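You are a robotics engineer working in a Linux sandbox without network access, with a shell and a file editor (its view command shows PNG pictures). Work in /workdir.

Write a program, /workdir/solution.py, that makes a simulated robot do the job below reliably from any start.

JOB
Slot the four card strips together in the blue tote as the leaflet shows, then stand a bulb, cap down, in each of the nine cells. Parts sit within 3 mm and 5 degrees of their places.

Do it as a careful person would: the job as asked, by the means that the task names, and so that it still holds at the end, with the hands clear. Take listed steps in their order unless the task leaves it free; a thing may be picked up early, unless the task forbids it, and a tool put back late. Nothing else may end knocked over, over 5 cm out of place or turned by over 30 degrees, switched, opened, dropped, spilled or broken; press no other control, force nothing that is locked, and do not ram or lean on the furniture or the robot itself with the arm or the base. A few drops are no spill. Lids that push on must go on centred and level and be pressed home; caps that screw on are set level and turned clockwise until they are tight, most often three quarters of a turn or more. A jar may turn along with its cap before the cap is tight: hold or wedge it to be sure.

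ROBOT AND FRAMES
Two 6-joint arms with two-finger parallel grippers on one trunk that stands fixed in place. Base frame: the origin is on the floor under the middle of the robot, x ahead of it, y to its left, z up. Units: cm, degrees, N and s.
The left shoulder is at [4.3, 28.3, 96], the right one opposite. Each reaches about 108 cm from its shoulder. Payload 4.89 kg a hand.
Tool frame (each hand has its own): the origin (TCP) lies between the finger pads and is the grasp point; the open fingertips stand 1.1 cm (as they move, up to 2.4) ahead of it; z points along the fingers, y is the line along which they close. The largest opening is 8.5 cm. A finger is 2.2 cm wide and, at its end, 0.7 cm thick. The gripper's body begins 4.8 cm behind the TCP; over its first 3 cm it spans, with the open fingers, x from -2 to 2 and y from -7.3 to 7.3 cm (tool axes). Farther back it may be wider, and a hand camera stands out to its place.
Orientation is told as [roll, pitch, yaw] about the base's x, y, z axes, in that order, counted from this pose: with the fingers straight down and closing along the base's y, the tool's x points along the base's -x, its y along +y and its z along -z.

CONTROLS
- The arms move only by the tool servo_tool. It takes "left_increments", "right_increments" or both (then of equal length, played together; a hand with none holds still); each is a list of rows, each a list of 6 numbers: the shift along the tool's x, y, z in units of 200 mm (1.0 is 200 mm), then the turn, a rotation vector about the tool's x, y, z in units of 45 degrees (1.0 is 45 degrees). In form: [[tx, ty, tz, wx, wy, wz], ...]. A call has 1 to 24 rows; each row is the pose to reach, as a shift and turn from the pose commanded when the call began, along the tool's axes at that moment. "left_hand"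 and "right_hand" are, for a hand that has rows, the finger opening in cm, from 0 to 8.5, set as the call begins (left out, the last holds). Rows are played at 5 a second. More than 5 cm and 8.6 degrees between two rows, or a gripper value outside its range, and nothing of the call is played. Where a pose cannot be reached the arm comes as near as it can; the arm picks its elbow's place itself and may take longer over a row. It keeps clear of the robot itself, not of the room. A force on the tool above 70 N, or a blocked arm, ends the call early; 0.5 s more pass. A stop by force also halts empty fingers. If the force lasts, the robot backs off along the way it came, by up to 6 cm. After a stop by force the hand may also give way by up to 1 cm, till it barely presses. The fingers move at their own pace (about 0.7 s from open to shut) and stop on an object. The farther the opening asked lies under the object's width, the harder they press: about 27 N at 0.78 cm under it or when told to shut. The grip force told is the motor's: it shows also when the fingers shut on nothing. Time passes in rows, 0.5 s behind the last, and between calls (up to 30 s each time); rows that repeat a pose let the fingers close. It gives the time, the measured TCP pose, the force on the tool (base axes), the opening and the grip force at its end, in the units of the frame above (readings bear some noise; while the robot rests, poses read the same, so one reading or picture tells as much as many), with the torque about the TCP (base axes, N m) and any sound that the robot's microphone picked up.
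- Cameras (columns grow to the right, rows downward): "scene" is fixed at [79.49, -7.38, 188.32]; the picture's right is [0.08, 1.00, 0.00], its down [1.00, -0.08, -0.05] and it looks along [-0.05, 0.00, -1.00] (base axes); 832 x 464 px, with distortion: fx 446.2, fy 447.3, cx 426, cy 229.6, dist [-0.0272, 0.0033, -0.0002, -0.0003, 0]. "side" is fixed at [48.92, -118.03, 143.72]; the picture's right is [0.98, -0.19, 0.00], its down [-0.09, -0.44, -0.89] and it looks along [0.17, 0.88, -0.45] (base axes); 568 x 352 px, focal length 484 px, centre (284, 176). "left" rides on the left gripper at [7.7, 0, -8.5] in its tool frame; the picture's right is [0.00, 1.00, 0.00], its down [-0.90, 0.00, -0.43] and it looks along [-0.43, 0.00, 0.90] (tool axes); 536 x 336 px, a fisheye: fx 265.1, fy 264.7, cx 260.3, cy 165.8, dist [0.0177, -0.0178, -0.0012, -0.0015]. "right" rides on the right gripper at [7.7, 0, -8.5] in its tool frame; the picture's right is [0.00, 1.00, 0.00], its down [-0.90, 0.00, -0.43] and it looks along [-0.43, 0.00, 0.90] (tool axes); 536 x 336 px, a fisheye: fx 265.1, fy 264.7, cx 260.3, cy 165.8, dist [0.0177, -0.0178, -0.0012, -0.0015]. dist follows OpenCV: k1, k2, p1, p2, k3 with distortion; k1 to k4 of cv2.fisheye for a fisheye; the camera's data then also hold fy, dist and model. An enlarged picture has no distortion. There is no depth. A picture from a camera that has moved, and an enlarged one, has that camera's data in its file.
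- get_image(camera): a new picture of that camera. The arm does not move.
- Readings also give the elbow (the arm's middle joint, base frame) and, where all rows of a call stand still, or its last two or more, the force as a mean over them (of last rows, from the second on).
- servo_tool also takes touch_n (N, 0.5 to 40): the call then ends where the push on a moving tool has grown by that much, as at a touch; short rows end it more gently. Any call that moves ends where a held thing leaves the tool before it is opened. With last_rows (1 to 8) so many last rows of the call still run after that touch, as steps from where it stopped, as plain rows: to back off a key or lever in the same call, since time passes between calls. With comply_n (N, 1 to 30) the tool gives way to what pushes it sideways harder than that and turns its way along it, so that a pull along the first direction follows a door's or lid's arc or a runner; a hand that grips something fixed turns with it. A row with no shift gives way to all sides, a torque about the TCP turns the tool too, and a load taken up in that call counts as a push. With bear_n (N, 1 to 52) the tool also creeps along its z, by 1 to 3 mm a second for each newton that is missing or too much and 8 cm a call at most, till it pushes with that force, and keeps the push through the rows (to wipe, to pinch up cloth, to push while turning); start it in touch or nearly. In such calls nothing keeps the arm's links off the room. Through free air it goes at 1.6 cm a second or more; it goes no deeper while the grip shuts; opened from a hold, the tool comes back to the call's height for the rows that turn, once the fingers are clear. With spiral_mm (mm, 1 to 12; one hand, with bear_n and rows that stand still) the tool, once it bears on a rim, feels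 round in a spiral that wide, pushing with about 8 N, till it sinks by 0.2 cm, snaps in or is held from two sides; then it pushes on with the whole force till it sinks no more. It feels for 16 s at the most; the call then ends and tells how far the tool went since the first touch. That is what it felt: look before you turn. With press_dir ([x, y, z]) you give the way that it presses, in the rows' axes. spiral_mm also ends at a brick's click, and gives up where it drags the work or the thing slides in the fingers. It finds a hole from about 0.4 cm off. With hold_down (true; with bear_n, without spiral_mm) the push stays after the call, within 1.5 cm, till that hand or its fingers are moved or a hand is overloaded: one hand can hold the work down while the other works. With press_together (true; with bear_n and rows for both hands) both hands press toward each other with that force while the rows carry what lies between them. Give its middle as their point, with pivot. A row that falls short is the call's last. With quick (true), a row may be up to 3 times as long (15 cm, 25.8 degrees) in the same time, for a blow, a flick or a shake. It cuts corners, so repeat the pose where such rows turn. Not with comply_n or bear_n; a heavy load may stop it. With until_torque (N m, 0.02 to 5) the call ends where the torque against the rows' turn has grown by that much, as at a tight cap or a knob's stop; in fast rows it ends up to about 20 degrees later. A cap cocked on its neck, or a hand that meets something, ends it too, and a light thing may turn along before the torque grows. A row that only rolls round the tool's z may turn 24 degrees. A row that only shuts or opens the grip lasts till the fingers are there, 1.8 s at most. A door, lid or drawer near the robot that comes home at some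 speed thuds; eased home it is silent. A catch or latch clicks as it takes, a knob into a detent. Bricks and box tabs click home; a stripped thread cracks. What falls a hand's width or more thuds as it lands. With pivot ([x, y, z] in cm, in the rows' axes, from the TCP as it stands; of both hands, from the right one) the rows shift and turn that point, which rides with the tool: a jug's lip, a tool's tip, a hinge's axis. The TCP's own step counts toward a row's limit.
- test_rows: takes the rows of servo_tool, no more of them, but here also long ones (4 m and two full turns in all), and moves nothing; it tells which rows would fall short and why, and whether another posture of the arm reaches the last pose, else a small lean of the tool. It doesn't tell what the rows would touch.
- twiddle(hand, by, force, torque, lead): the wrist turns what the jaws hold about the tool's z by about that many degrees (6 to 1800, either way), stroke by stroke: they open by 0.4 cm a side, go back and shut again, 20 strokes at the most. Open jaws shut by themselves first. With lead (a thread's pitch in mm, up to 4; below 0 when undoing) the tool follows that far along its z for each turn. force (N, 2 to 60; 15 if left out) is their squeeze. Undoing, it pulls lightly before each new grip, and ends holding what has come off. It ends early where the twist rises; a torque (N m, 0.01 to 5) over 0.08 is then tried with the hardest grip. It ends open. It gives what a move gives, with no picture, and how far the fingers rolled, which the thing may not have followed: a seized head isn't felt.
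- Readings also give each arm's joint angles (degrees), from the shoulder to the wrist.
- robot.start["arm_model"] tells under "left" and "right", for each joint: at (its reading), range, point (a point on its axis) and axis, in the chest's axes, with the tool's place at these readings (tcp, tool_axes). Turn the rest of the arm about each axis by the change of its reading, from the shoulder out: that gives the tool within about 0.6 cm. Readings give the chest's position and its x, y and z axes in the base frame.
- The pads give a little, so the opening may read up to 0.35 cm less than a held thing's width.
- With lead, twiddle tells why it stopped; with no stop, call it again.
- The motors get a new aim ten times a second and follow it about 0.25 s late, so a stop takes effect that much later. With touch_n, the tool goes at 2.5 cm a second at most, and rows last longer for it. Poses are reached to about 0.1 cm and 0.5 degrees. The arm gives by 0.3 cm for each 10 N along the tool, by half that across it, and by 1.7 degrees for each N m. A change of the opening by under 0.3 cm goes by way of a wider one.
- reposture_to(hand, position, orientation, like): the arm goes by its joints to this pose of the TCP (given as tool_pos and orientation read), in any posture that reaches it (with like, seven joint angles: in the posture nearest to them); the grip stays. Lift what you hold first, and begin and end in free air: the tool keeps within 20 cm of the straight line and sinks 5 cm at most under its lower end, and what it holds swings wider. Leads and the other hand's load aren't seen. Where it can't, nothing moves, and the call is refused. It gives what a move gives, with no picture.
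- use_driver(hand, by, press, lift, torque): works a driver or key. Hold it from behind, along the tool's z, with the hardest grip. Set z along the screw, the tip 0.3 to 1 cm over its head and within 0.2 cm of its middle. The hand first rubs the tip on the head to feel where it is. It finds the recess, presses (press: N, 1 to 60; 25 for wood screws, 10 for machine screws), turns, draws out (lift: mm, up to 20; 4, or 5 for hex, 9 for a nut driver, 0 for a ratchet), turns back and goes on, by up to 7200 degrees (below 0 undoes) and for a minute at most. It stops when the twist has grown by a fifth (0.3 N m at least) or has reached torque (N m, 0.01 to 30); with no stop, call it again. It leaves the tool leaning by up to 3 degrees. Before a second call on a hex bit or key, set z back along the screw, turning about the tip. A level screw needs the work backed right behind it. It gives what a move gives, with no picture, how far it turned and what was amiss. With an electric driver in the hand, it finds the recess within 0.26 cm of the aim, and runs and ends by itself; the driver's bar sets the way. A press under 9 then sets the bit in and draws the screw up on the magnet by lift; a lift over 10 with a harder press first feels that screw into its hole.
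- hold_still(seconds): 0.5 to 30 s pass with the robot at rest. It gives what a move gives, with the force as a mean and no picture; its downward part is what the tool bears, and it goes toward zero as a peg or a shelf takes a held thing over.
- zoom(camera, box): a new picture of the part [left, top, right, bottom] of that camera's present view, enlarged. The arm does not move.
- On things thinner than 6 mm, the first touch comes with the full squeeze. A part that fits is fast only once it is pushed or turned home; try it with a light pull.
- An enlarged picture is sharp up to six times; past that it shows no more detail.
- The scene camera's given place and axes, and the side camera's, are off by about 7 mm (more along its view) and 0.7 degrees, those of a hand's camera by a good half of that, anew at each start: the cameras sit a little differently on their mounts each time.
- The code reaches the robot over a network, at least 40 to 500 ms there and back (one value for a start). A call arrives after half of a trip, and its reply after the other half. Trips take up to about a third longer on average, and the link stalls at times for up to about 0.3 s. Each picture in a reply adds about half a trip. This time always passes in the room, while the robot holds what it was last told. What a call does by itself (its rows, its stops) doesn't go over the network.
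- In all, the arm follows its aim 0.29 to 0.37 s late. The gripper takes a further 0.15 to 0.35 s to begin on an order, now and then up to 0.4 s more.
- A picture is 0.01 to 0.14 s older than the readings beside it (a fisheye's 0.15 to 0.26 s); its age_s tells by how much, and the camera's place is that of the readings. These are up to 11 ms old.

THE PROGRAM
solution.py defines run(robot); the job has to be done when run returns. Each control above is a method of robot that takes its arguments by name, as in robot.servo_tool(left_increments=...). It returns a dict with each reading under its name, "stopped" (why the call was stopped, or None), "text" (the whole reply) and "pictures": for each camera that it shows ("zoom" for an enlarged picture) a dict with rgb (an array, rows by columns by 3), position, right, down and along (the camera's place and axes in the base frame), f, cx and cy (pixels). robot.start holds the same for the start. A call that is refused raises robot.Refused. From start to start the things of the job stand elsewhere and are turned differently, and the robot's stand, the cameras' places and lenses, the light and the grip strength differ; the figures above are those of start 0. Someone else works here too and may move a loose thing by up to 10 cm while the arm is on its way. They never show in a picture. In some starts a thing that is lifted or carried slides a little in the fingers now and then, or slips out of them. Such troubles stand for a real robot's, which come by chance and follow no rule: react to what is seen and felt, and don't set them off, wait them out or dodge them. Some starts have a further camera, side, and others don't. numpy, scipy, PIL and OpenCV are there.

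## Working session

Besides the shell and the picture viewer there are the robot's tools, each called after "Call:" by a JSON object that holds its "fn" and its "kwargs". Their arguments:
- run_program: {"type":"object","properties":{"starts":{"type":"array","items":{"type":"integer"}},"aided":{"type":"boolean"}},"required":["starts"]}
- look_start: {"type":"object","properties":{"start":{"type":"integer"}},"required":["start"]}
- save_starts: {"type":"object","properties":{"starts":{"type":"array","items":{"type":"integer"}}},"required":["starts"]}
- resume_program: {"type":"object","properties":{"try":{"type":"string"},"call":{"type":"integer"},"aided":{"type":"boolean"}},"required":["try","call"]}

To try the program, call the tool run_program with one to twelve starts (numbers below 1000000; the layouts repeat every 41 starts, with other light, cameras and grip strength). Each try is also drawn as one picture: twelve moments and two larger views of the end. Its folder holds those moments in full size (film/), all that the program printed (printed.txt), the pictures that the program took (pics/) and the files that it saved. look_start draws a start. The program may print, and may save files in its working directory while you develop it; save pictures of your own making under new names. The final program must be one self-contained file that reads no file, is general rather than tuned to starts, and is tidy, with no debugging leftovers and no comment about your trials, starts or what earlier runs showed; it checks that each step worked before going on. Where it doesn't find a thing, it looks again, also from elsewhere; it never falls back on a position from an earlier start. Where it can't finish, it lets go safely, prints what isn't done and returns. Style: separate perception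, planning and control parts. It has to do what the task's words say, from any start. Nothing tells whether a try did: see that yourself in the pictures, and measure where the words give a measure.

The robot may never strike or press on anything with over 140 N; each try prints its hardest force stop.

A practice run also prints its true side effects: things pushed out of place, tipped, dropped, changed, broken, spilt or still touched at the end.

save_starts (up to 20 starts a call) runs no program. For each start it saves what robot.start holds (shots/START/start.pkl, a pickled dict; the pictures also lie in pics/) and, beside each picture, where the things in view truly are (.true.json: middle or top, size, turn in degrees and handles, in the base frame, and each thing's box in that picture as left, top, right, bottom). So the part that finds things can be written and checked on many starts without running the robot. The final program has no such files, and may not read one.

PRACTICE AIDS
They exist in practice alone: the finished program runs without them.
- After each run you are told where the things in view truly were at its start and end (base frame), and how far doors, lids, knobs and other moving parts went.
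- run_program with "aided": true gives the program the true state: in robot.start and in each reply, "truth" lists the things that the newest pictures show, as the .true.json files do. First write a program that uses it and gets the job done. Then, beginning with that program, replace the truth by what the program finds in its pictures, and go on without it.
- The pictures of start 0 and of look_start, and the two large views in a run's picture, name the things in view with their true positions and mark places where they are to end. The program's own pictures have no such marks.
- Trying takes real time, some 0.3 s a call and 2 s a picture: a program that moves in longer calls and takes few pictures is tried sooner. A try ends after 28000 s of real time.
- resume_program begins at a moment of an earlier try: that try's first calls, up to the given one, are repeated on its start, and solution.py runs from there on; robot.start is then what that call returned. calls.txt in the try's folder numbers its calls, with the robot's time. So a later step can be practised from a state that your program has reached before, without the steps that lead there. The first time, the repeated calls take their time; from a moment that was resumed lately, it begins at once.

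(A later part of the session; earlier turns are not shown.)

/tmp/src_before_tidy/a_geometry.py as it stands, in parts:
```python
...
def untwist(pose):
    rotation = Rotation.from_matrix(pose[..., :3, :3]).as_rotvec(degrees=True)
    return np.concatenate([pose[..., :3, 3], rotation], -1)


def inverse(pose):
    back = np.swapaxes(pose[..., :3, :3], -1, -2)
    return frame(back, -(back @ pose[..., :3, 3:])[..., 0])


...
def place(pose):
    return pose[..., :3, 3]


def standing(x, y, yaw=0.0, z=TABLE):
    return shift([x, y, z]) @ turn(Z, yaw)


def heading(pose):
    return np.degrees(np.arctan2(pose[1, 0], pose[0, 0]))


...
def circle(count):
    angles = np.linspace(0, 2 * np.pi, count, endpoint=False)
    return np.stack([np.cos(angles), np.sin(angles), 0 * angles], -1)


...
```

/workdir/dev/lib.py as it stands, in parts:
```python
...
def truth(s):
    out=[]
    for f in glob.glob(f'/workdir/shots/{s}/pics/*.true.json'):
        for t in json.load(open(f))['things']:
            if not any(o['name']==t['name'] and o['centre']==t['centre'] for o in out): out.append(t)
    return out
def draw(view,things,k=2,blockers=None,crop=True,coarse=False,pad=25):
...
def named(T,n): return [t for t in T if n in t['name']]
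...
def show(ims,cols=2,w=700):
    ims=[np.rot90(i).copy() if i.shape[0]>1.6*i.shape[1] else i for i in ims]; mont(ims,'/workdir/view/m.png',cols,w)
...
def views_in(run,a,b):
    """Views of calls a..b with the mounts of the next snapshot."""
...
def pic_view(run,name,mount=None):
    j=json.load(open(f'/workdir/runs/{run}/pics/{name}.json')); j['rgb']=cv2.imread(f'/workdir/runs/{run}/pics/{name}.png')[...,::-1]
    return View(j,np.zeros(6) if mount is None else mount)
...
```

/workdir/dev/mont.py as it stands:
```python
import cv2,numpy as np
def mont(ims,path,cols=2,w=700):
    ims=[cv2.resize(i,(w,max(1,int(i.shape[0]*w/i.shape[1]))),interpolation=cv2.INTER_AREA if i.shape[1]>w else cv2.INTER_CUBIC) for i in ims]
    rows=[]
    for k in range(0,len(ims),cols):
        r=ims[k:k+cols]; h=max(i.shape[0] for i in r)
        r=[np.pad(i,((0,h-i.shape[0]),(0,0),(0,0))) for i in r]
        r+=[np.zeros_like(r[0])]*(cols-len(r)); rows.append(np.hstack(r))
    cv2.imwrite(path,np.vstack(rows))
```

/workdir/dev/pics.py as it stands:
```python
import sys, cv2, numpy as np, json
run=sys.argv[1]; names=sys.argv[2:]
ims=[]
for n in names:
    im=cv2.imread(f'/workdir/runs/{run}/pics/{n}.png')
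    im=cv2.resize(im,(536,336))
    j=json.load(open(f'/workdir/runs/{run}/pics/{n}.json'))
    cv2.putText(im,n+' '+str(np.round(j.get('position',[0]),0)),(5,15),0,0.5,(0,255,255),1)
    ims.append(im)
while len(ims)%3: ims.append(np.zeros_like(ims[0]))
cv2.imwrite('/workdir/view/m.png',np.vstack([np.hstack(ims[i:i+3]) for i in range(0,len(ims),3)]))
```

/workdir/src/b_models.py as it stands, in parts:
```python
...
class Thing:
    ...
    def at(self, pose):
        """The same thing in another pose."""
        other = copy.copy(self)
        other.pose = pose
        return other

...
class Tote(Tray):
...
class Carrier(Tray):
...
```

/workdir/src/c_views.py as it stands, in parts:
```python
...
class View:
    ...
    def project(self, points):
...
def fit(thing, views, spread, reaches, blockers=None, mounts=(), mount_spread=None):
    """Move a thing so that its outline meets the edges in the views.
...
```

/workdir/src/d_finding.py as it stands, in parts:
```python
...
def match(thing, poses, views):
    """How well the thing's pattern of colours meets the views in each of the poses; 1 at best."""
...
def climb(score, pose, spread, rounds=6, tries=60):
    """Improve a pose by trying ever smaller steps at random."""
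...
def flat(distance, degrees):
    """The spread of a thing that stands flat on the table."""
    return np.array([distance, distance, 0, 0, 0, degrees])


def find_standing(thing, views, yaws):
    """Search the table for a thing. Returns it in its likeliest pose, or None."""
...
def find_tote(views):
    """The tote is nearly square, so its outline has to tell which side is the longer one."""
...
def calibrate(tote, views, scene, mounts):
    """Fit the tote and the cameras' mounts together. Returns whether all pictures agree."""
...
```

View /workdir/view/m.png

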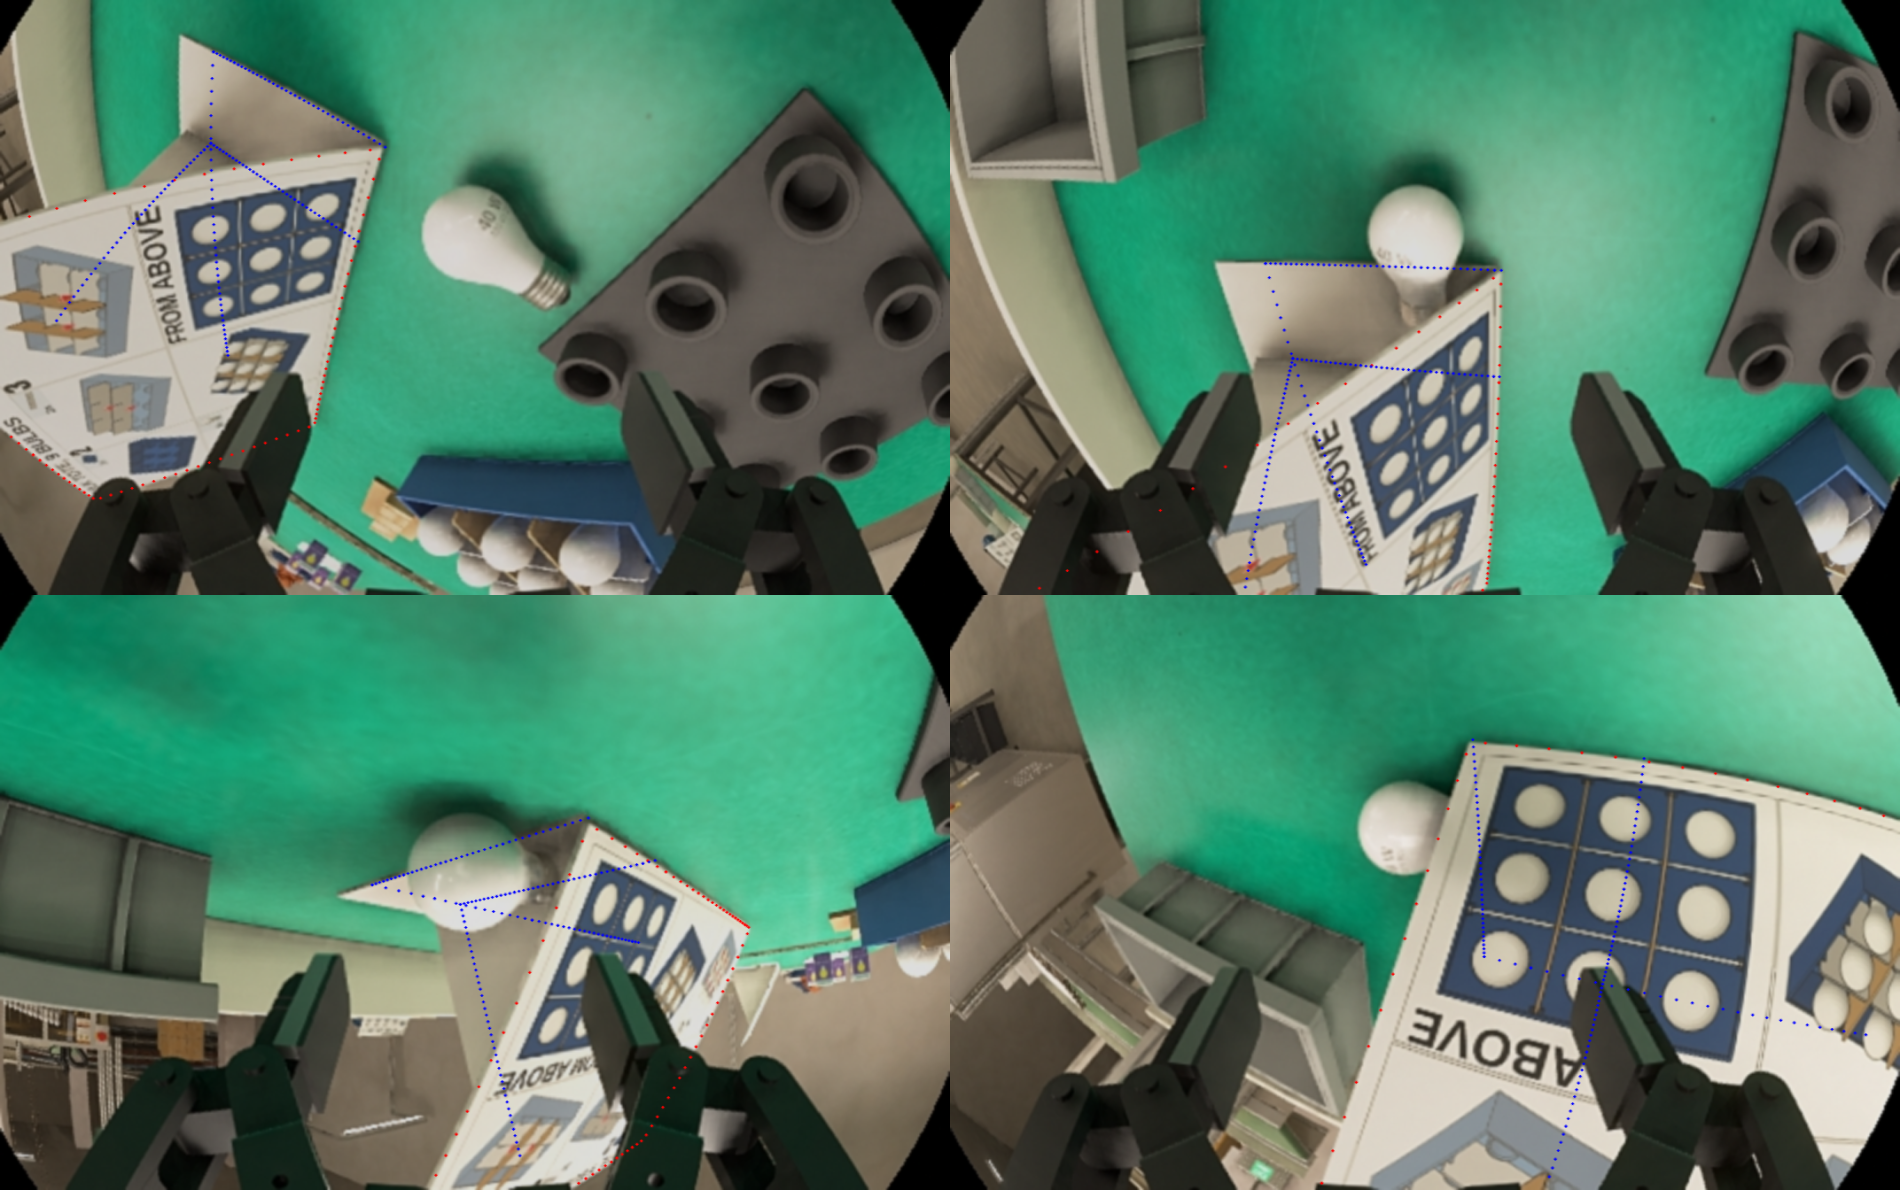

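```bash
cd /workdir/dev; python3 - <<'E'
from lib import *
from scipy.optimize import least_squares
V,w=views_in('022_start97',160,320); V={v.i:v for v in V}
k=950/536; ks=950/V[163].size[0]
def px(i,x,y):
    if i==163: return np.array([x,y])/ks
    ox,oy={305:(0,595),308:(950,595),311:(0,1190)}[i]; return (np.array([x-ox,y-oy])+.5)/k-.5
def tri(obs,z=None):
    f=lambda p: np.concatenate([V[i].project(p)-px(i,x,y) for i,x,y in obs]+([[(p[2]-z)*100]] if z else []))
    r=least_squares(f,[110,-40,80]); return r.x,np.abs(r.fun).max().round(1)
print('top FL',tri([(305,290,913),(308,1578,782),(311,692,1487)]))
print('top BL',tri([(305,152,735),(308,1752,772)]))
print('top FR',tri([(308,1448,1108),(163,176,186)]))
print('top BR',tri([(163,101,234)],85))
print('bot FL',tri([(305,395,868),(308,1462,718),(311,545,1408)]))
print('bot BL',tri([(308,1645,724)],74))
print('bot FR',tri([(308,1407,1015)],74))
E
```

```text
top FL (array([109.63, -33.52,  82.9 ]), np.float64(2.8))
top BL (array([126.1 , -34.63,  82.69]), np.float64(0.9))
top FR (array([107.39, -58.6 ,  83.06]), np.float64(1.8))
top BR (array([123.09, -59.23,  85.  ]), np.float64(0.0))
bot FL (array([110.12, -34.4 ,  74.1 ]), np.float64(2.1))
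bot BL (array([125.78, -35.45,  74.  ]), np.float64(0.0))
bot FR (array([108.59, -59.13,  74.  ]), np.float64(0.0))
```

```bash
cd /workdir; for s in 107 111 115; do echo == $s; cat runs/023_start$s/printed.txt; ls runs/023_start$s/pics | grep -v json | sed 's/.png//' | tr '\n' ' ' | sed 's/_left/l/g; s/_right/r/g; s/_scene/ SCENE/g' | cut -c1-1400; echo; done
```

```text
== 107
Setback: a tray is no longer in its place.
Setback: a tray is no longer in its place.
Setback: a tray is no longer in its place.
Done: four strips and nine bulbs are in the tote.
000l 000r 000 SCENE 000_side 003 SCENE 005l 008l 011l 015r 017r 021r 025l 028l 030l 034l 038r 041r 045l 056r 057l 067r 068l 072l 082r 083l 093r 094l 097l 107r 108l 118r 119l 122l 129r 130l 132r 133l 143r 144l 147r 157l 158r 166r 169r 178l 179r 187r 191r 201l 202r 209r 213r 220l 221r 229r 232r 242l 243r 246l 247r 255r 258r 268l 269r 276r 279r 287l 288r 297l 298r 300l 308r 311r 321l 322r 333r 337r 340r 343r 351l 352r 354l 359 SCENE 361l 363l 366l 367r 369l 373 SCENE 375l 377l 381l 382r 384l 388 SCENE 390l 393l 400 SCENE 402l 404l 408r 410r 412r 414r 418r 426l 427r 429l 437r 440 SCENE 442l 444l 448r 450r 

== 111
Setback: the fingers did not get hold.
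Setback: the bulb did not stay where it was put.
Done: four strips and nine bulbs are in the tote.
000l 000r 000 SCENE 000_side 004 SCENE 007l 009l 014l 018r 021r 023r 027l 030l 034l 036l 041r 044r 048l 051l 055r 057r 061l 070r 071l 081r 082l 087l 096r 097l 106r 107l 111l 120r 121l 130r 131l 135l 141r 143l 151r 152l 156l 165 SCENE 168l 170l 174r 176r 182l 190r 191l 199l 202 SCENE 205l 207l 210r 213r 216l 225r 226l 234l 238l 246r 247l 254l 258r 266l 267r 275r 278r 288l 289r 296r 299r 308l 309r 311l 312r 329l 330r 332l 339r 345l 353r 354l 362l 365r 376l 377r 384r 388r 390r 393r 402l 403r 405l 412r 417 SCENE 419l 421l 425r 428r 

== 115
Setback: the thing to be taken is no longer in its place.
Setback: the bulb did not stay where it was put.
Done: four strips and nine bulbs are in the tote.
000l 000r 000 SCENE 000_side 004 SCENE 007l 009l 012l 017r 021r 023r 027l 030l 034l 036l 040r 043r 047l 058r 059l 069r 071l 074l 084r 085l 095r 096l 100l 108r 109l 119r 120l 123l 129 SCENE 132l 134l 137l 139l 141l 143l 148r 151r 155l 162r 164l 173r 174l 177r 187l 188r 196r 199r 207l 208r 215r 218r 227l 228r 238r 241r 251l 252r 266r 269r 277l 278r 285r 289r 296l 297r 305r 308r 318l 319r 326r 329r 337l 338r 349r 352r 360l 361r 368r 373 SCENE 375l 378l 382r 384r 
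```

```bash
cd /workdir; python3 dev/pics.py 023_start107 351_left 352_right 354_left 366_left 367_right 369_left; cp view/m.png view/a.png; python3 dev/pics.py 023_start111 182_left 190_right 191_left 199_left 202_scene 205_left; cp view/m.png view/b.png;  python3 dev/pics.py 023_start115 148_right 151_right 155_left 162_right 164_left 173_right ; python3 -c "
import cv2,numpy as np
cv2.imwrite('view/m.png',np.vstack([cv2.imread('view/'+n+'.png') for n in 'abm']))"
```

```text
(no output)
```

View /workdir/view/m.png

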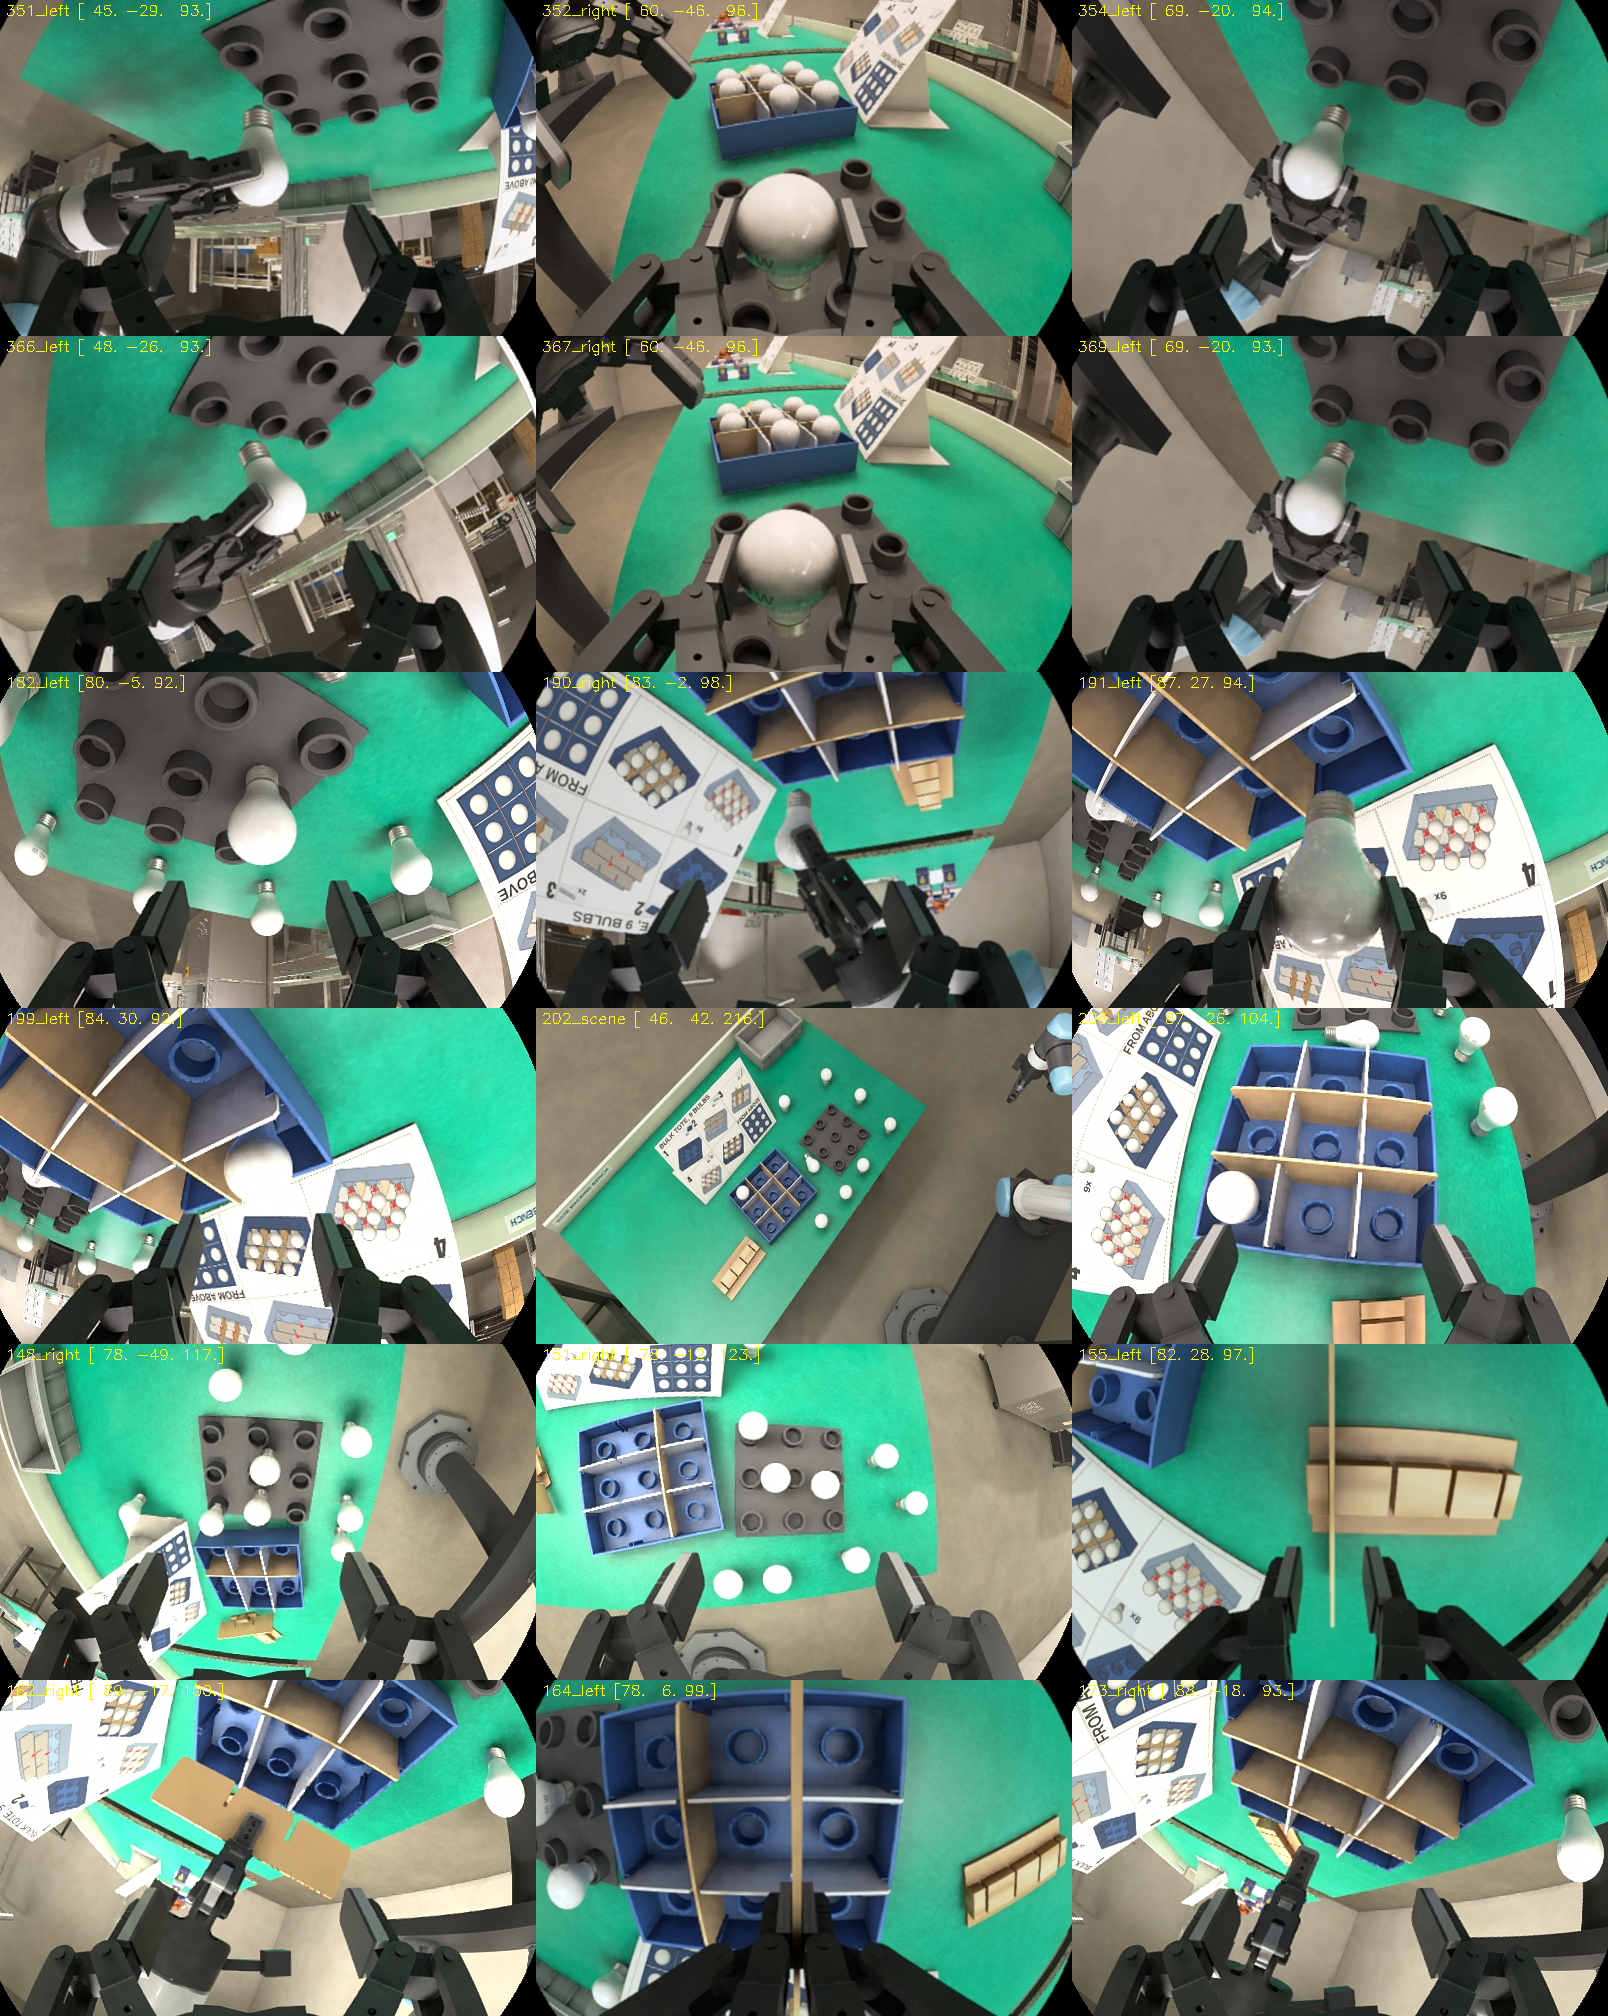

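```bash
cd /workdir/dev; python3 - <<'E'
from lib import *
t=named(truth(107%41),'carrier')[0]; print(t['centre'],t['yaw'])
ml,mr=np.zeros(6),np.zeros(6)
P=lambda n: pic_view('023_start107',n,ml if 'left' in n else mr)
c=Carrier(standing(*t['centre'][:2],t['yaw']))
cal=[P(n) for n in '005_left 008_left 011_left 015_right 017_right 021_right'.split()]
tt=named(truth(107%41),'tote')[0]; tote=Tote(standing(*tt['centre'][:2],tt['yaw']))
fit(tote,cal,flat(1,1),(1,.5,.4,.25,.15,.1),mounts=[ml,mr],mount_spread=[.4]*6)
ims=[]
for names in (['351_left','352_right','354_left'],['366_left','367_right','369_left']):
    V=[P(n) for n in names]; k=c.at(c.pose)
    print(fit(k,V,flat(.3,.7),(.8,.4,.2,.12)),untwist(inverse(c.pose)@k.pose),[round(fit(k,[v],flat(0,0),(.12,)),2) for v in V])
    ims+=[draw(v,[k],2,crop=False) for v in V]
V=[P(n) for n in ('038_right','041_right')]; k=c.at(c.pose); print(fit(k,V,flat(1,3),(.5,.3,.2)),untwist(inverse(c.pose)@k.pose))
ims=ims[:3]+[draw(V[0],[k],2,crop=False)]
show(ims,2,950)
E
grep -h "fit check_load Carrier" ../runs/0*/log.txt | awk '{print $6}' | sort | tr '\n' ' '
```

```text
[67.5, -30.5, 75.4] -90.0
0.7696526508226691 [ 0.03 -0.06 -0.   -0.    0.   -0.03] [np.float64(0.92), np.float64(0.53), np.float64(0.91)]
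0.7263779527559056 [ 0.02 -0.07 -0.   -0.    0.   -0.12] [np.float64(0.91), np.float64(0.51), np.float64(0.85)]
0.8796498905908097 [-0.05 -0.09  0.   -0.    0.   -0.26]
0.71 0.78 0.80 0.83 0.91 
```

View /workdir/view/m.png

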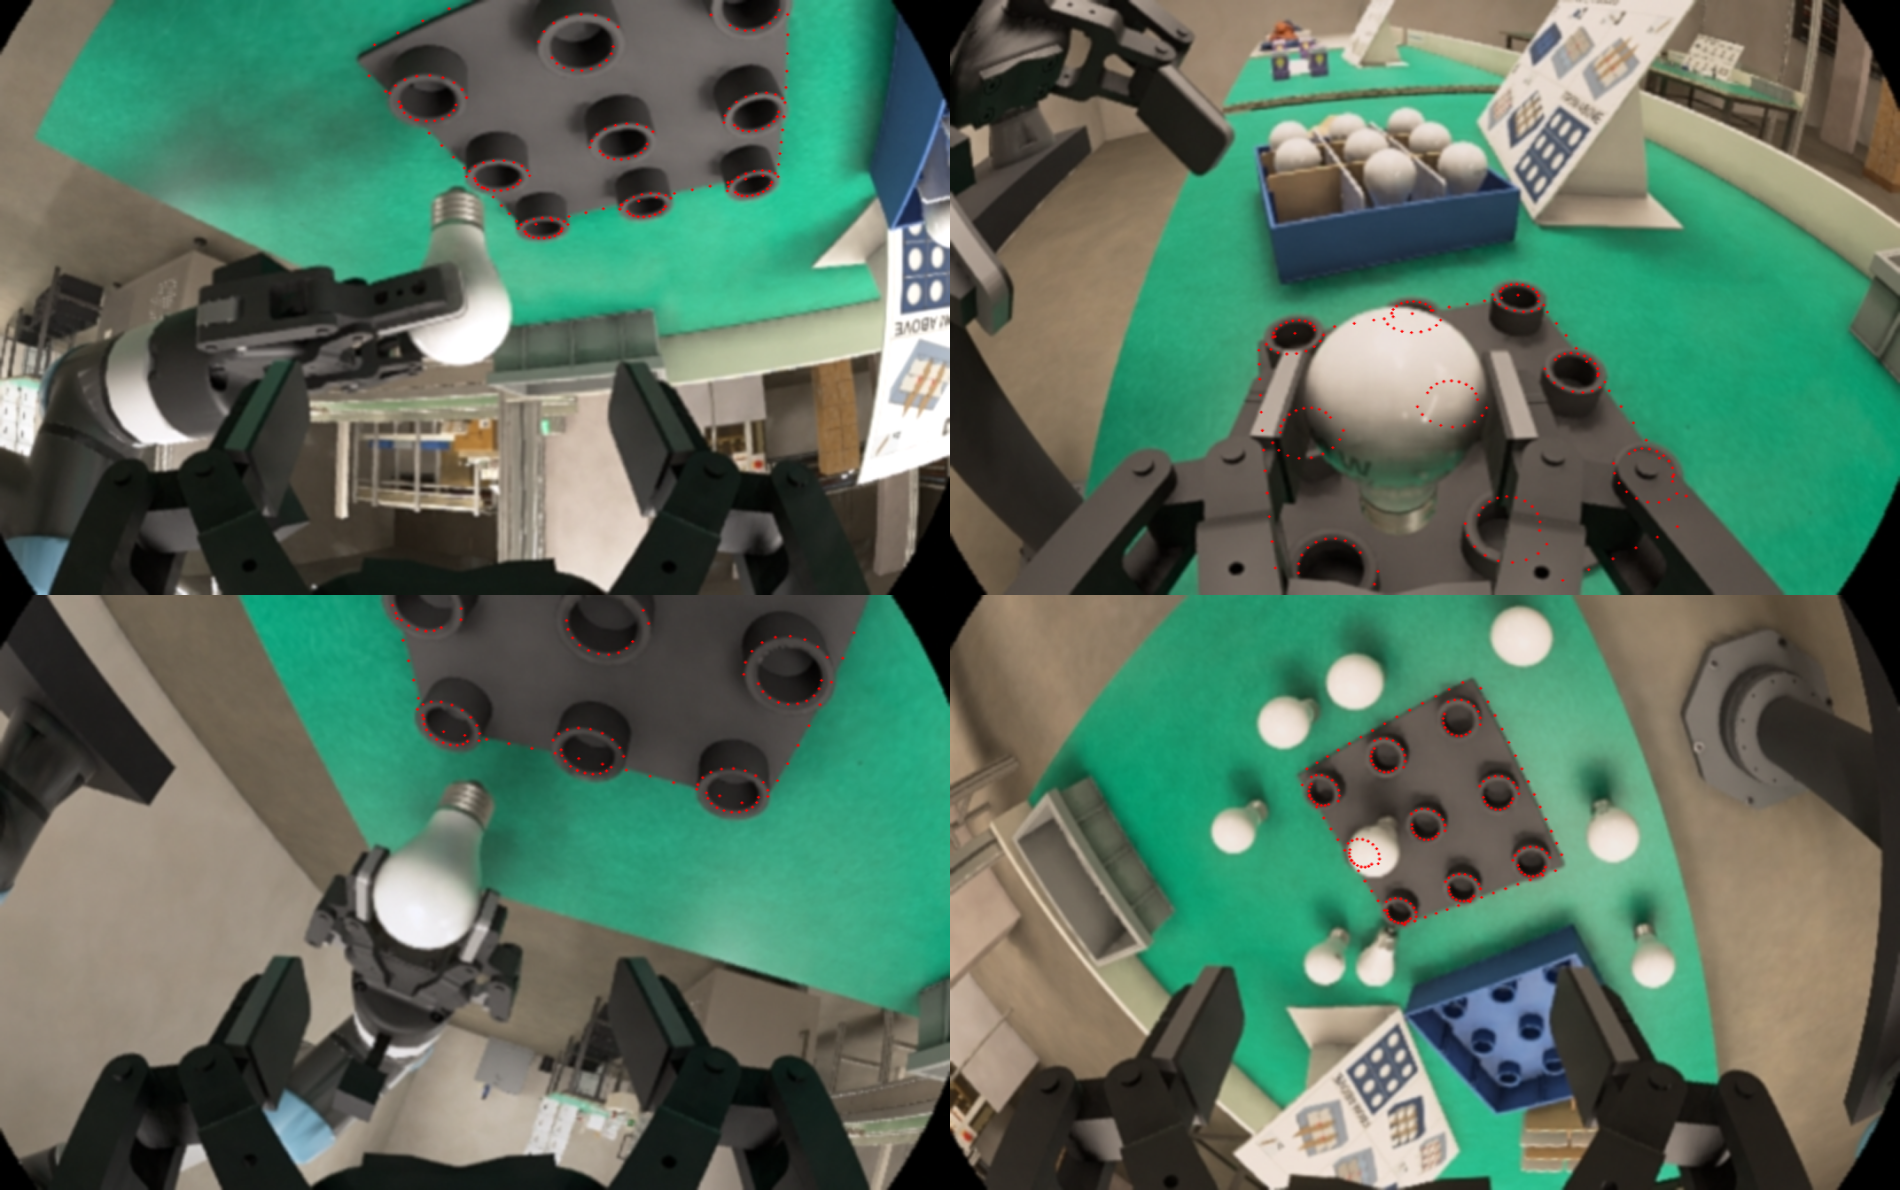

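```bash
cd /workdir/dev; python3 - <<'E'
from lib import *
import re
t=named(truth(107%41),'carrier')[0]
M={c:np.zeros(6) for c in ('left','right','scene')}
P=lambda n: pic_view('023_start107',n,M[n[4:]])
sc=P('003_scene'); tote=find_tote([sc])
print(calibrate(tote,[P(n) for n in '005_left 008_left 011_left 015_right 017_right 021_right'.split()],sc,M),M['scene'])
c=find_standing(Carrier(None),[sc],range(-45,45,10)); print(place(c.pose),heading(c.pose))
print(fit(c,[sc],flat(1,5),(1.5,1,.5,.3)),place(c.pose),heading(c.pose))
print(fit(c,[sc,P('038_right'),P('041_right')],flat(1,3),(.5,.3,.2)),place(c.pose),heading(c.pose),t['centre'],t['yaw'])
for f in sorted(glob.glob('/workdir/runs/0[12]*/log.txt')):
    for l in open(f):
        m=re.search(r'Carrier \[.*?\] yaw (\S+) .*err \[(.*?)\] true yaw (\S+)',l)
        if m:
            e=np.array(m.group(2).split(),float); dy=(float(m.group(1))-float(m.group(3))+45)%90-45
            if np.abs(e[:2]).max()>.4 or abs(dy)>1.2: print(f.split('/')[-2],e,round(dy,1))
E
```

```text
True [-1.32  3.57 -0.01 -0.41  0.18  0.27]
[ 70.14 -30.17  74.  ] -2.830429670543092
0.8695652173913043 [ 70.38 -30.35  74.  ] -0.12221012859464822
0.4171511627906977 [ 70.43 -30.39  74.  ] -0.05233843492062255 [67.5, -30.5, 75.4] -90.0
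011_start36 [-1.19 -0.13 -0.  ] 0.5
011_start36 [-1.19 -0.13 -0.  ] 0.5
011_start36 [-1.19 -0.13 -0.  ] 0.4
011_start36 [-1.19 -0.13 -0.  ] 0.4
011_start36 [-1.19 -0.13 -0.  ] 0.4
011_start36 [-1.19 -0.12 -0.  ] 0.5
011_start36 [-1.19 -0.13 -0.  ] 0.4
011_start36 [-1.19 -0.13 -0.  ] 0.5
021_start90 [ 0.32 -3.26  0.  ] 0.0
021_start90 [ 0.31 -3.26  0.  ] 0.1
021_start90 [ 0.34 -3.25  0.  ] 0.1
021_start90 [ 0.33 -3.25 -0.  ] 0.1
```

```bash
cd /workdir/dev; python3 - <<'E'
from lib import *
M={c:np.zeros(6) for c in ('left','right','scene')}
P=lambda n: pic_view('023_start107',n,M[n[4:]])
scene=P('003_scene'); tote=find_tote([scene]); print(place(tote.pose),heading(tote.pose)); ims=[draw(scene,[tote],6)]
print(calibrate(tote,[P(n) for n in '005_left 008_left 011_left 015_right 017_right 021_right'.split()],scene,M),M['scene'],place(tote.pose),heading(tote.pose))
ims.append(draw(scene,[tote],6))
seeming,s = climb(lambda poses: match(tote, poses, [scene]), tote.pose, flat(1.5, 0.5)); print('after',place(seeming),s)
scene.mount[:]=0
seeming,s = climb(lambda poses: match(tote, poses, [scene]), tote.pose, flat(1.5, 0.5)); print('zero',place(seeming),s)
ims.append(draw(scene,[tote.at(seeming)],6))
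for guess in np.vstack([np.zeros(3), circle(6)]):
    scene.mount[:] = [*(place(tote.pose - seeming) + guess) @ scene.given[:3, :3], 0, 0, 0]
    print(fit(tote, [scene], flat(0, 0), (1, 0.5, 0.3, 0.2), mounts=[scene.mount], mount_spread=[0.7, 0.7, 1.2, 0.7, 0.7, 0.7]),scene.mount)
show(ims,3,600)
E
```

```text
[67.63  0.04 74.  ] 94.95806502795814
True [-1.32  3.57 -0.01 -0.41  0.18  0.27] [68.8   1.13 74.  ] 94.7000114144372
after [70.76  2.64 74.  ] 0.8985127210617065
zero [65.69  1.48 74.  ] 0.8957750201225281
0.0 [-1.88  2.47 -0.41  0.    0.    0.  ]
0.0 [-2.39  3.32 -0.55  0.    0.    0.  ]
0.39631336405529954 [-1.32  3.57 -0.01 -0.41  0.18  0.27]
0.4018475750577367 [-0.92  2.91 -0.   -0.76 -0.02  0.27]
0.2715736040609137 [-1.33  1.47  0.31  0.36  0.07  0.12]
0.345707656612529 [-2.3   1.2   0.93  0.53 -0.01  0.19]
0.0 [-2.88  2.46 -0.41  0.    0.    0.  ]
```

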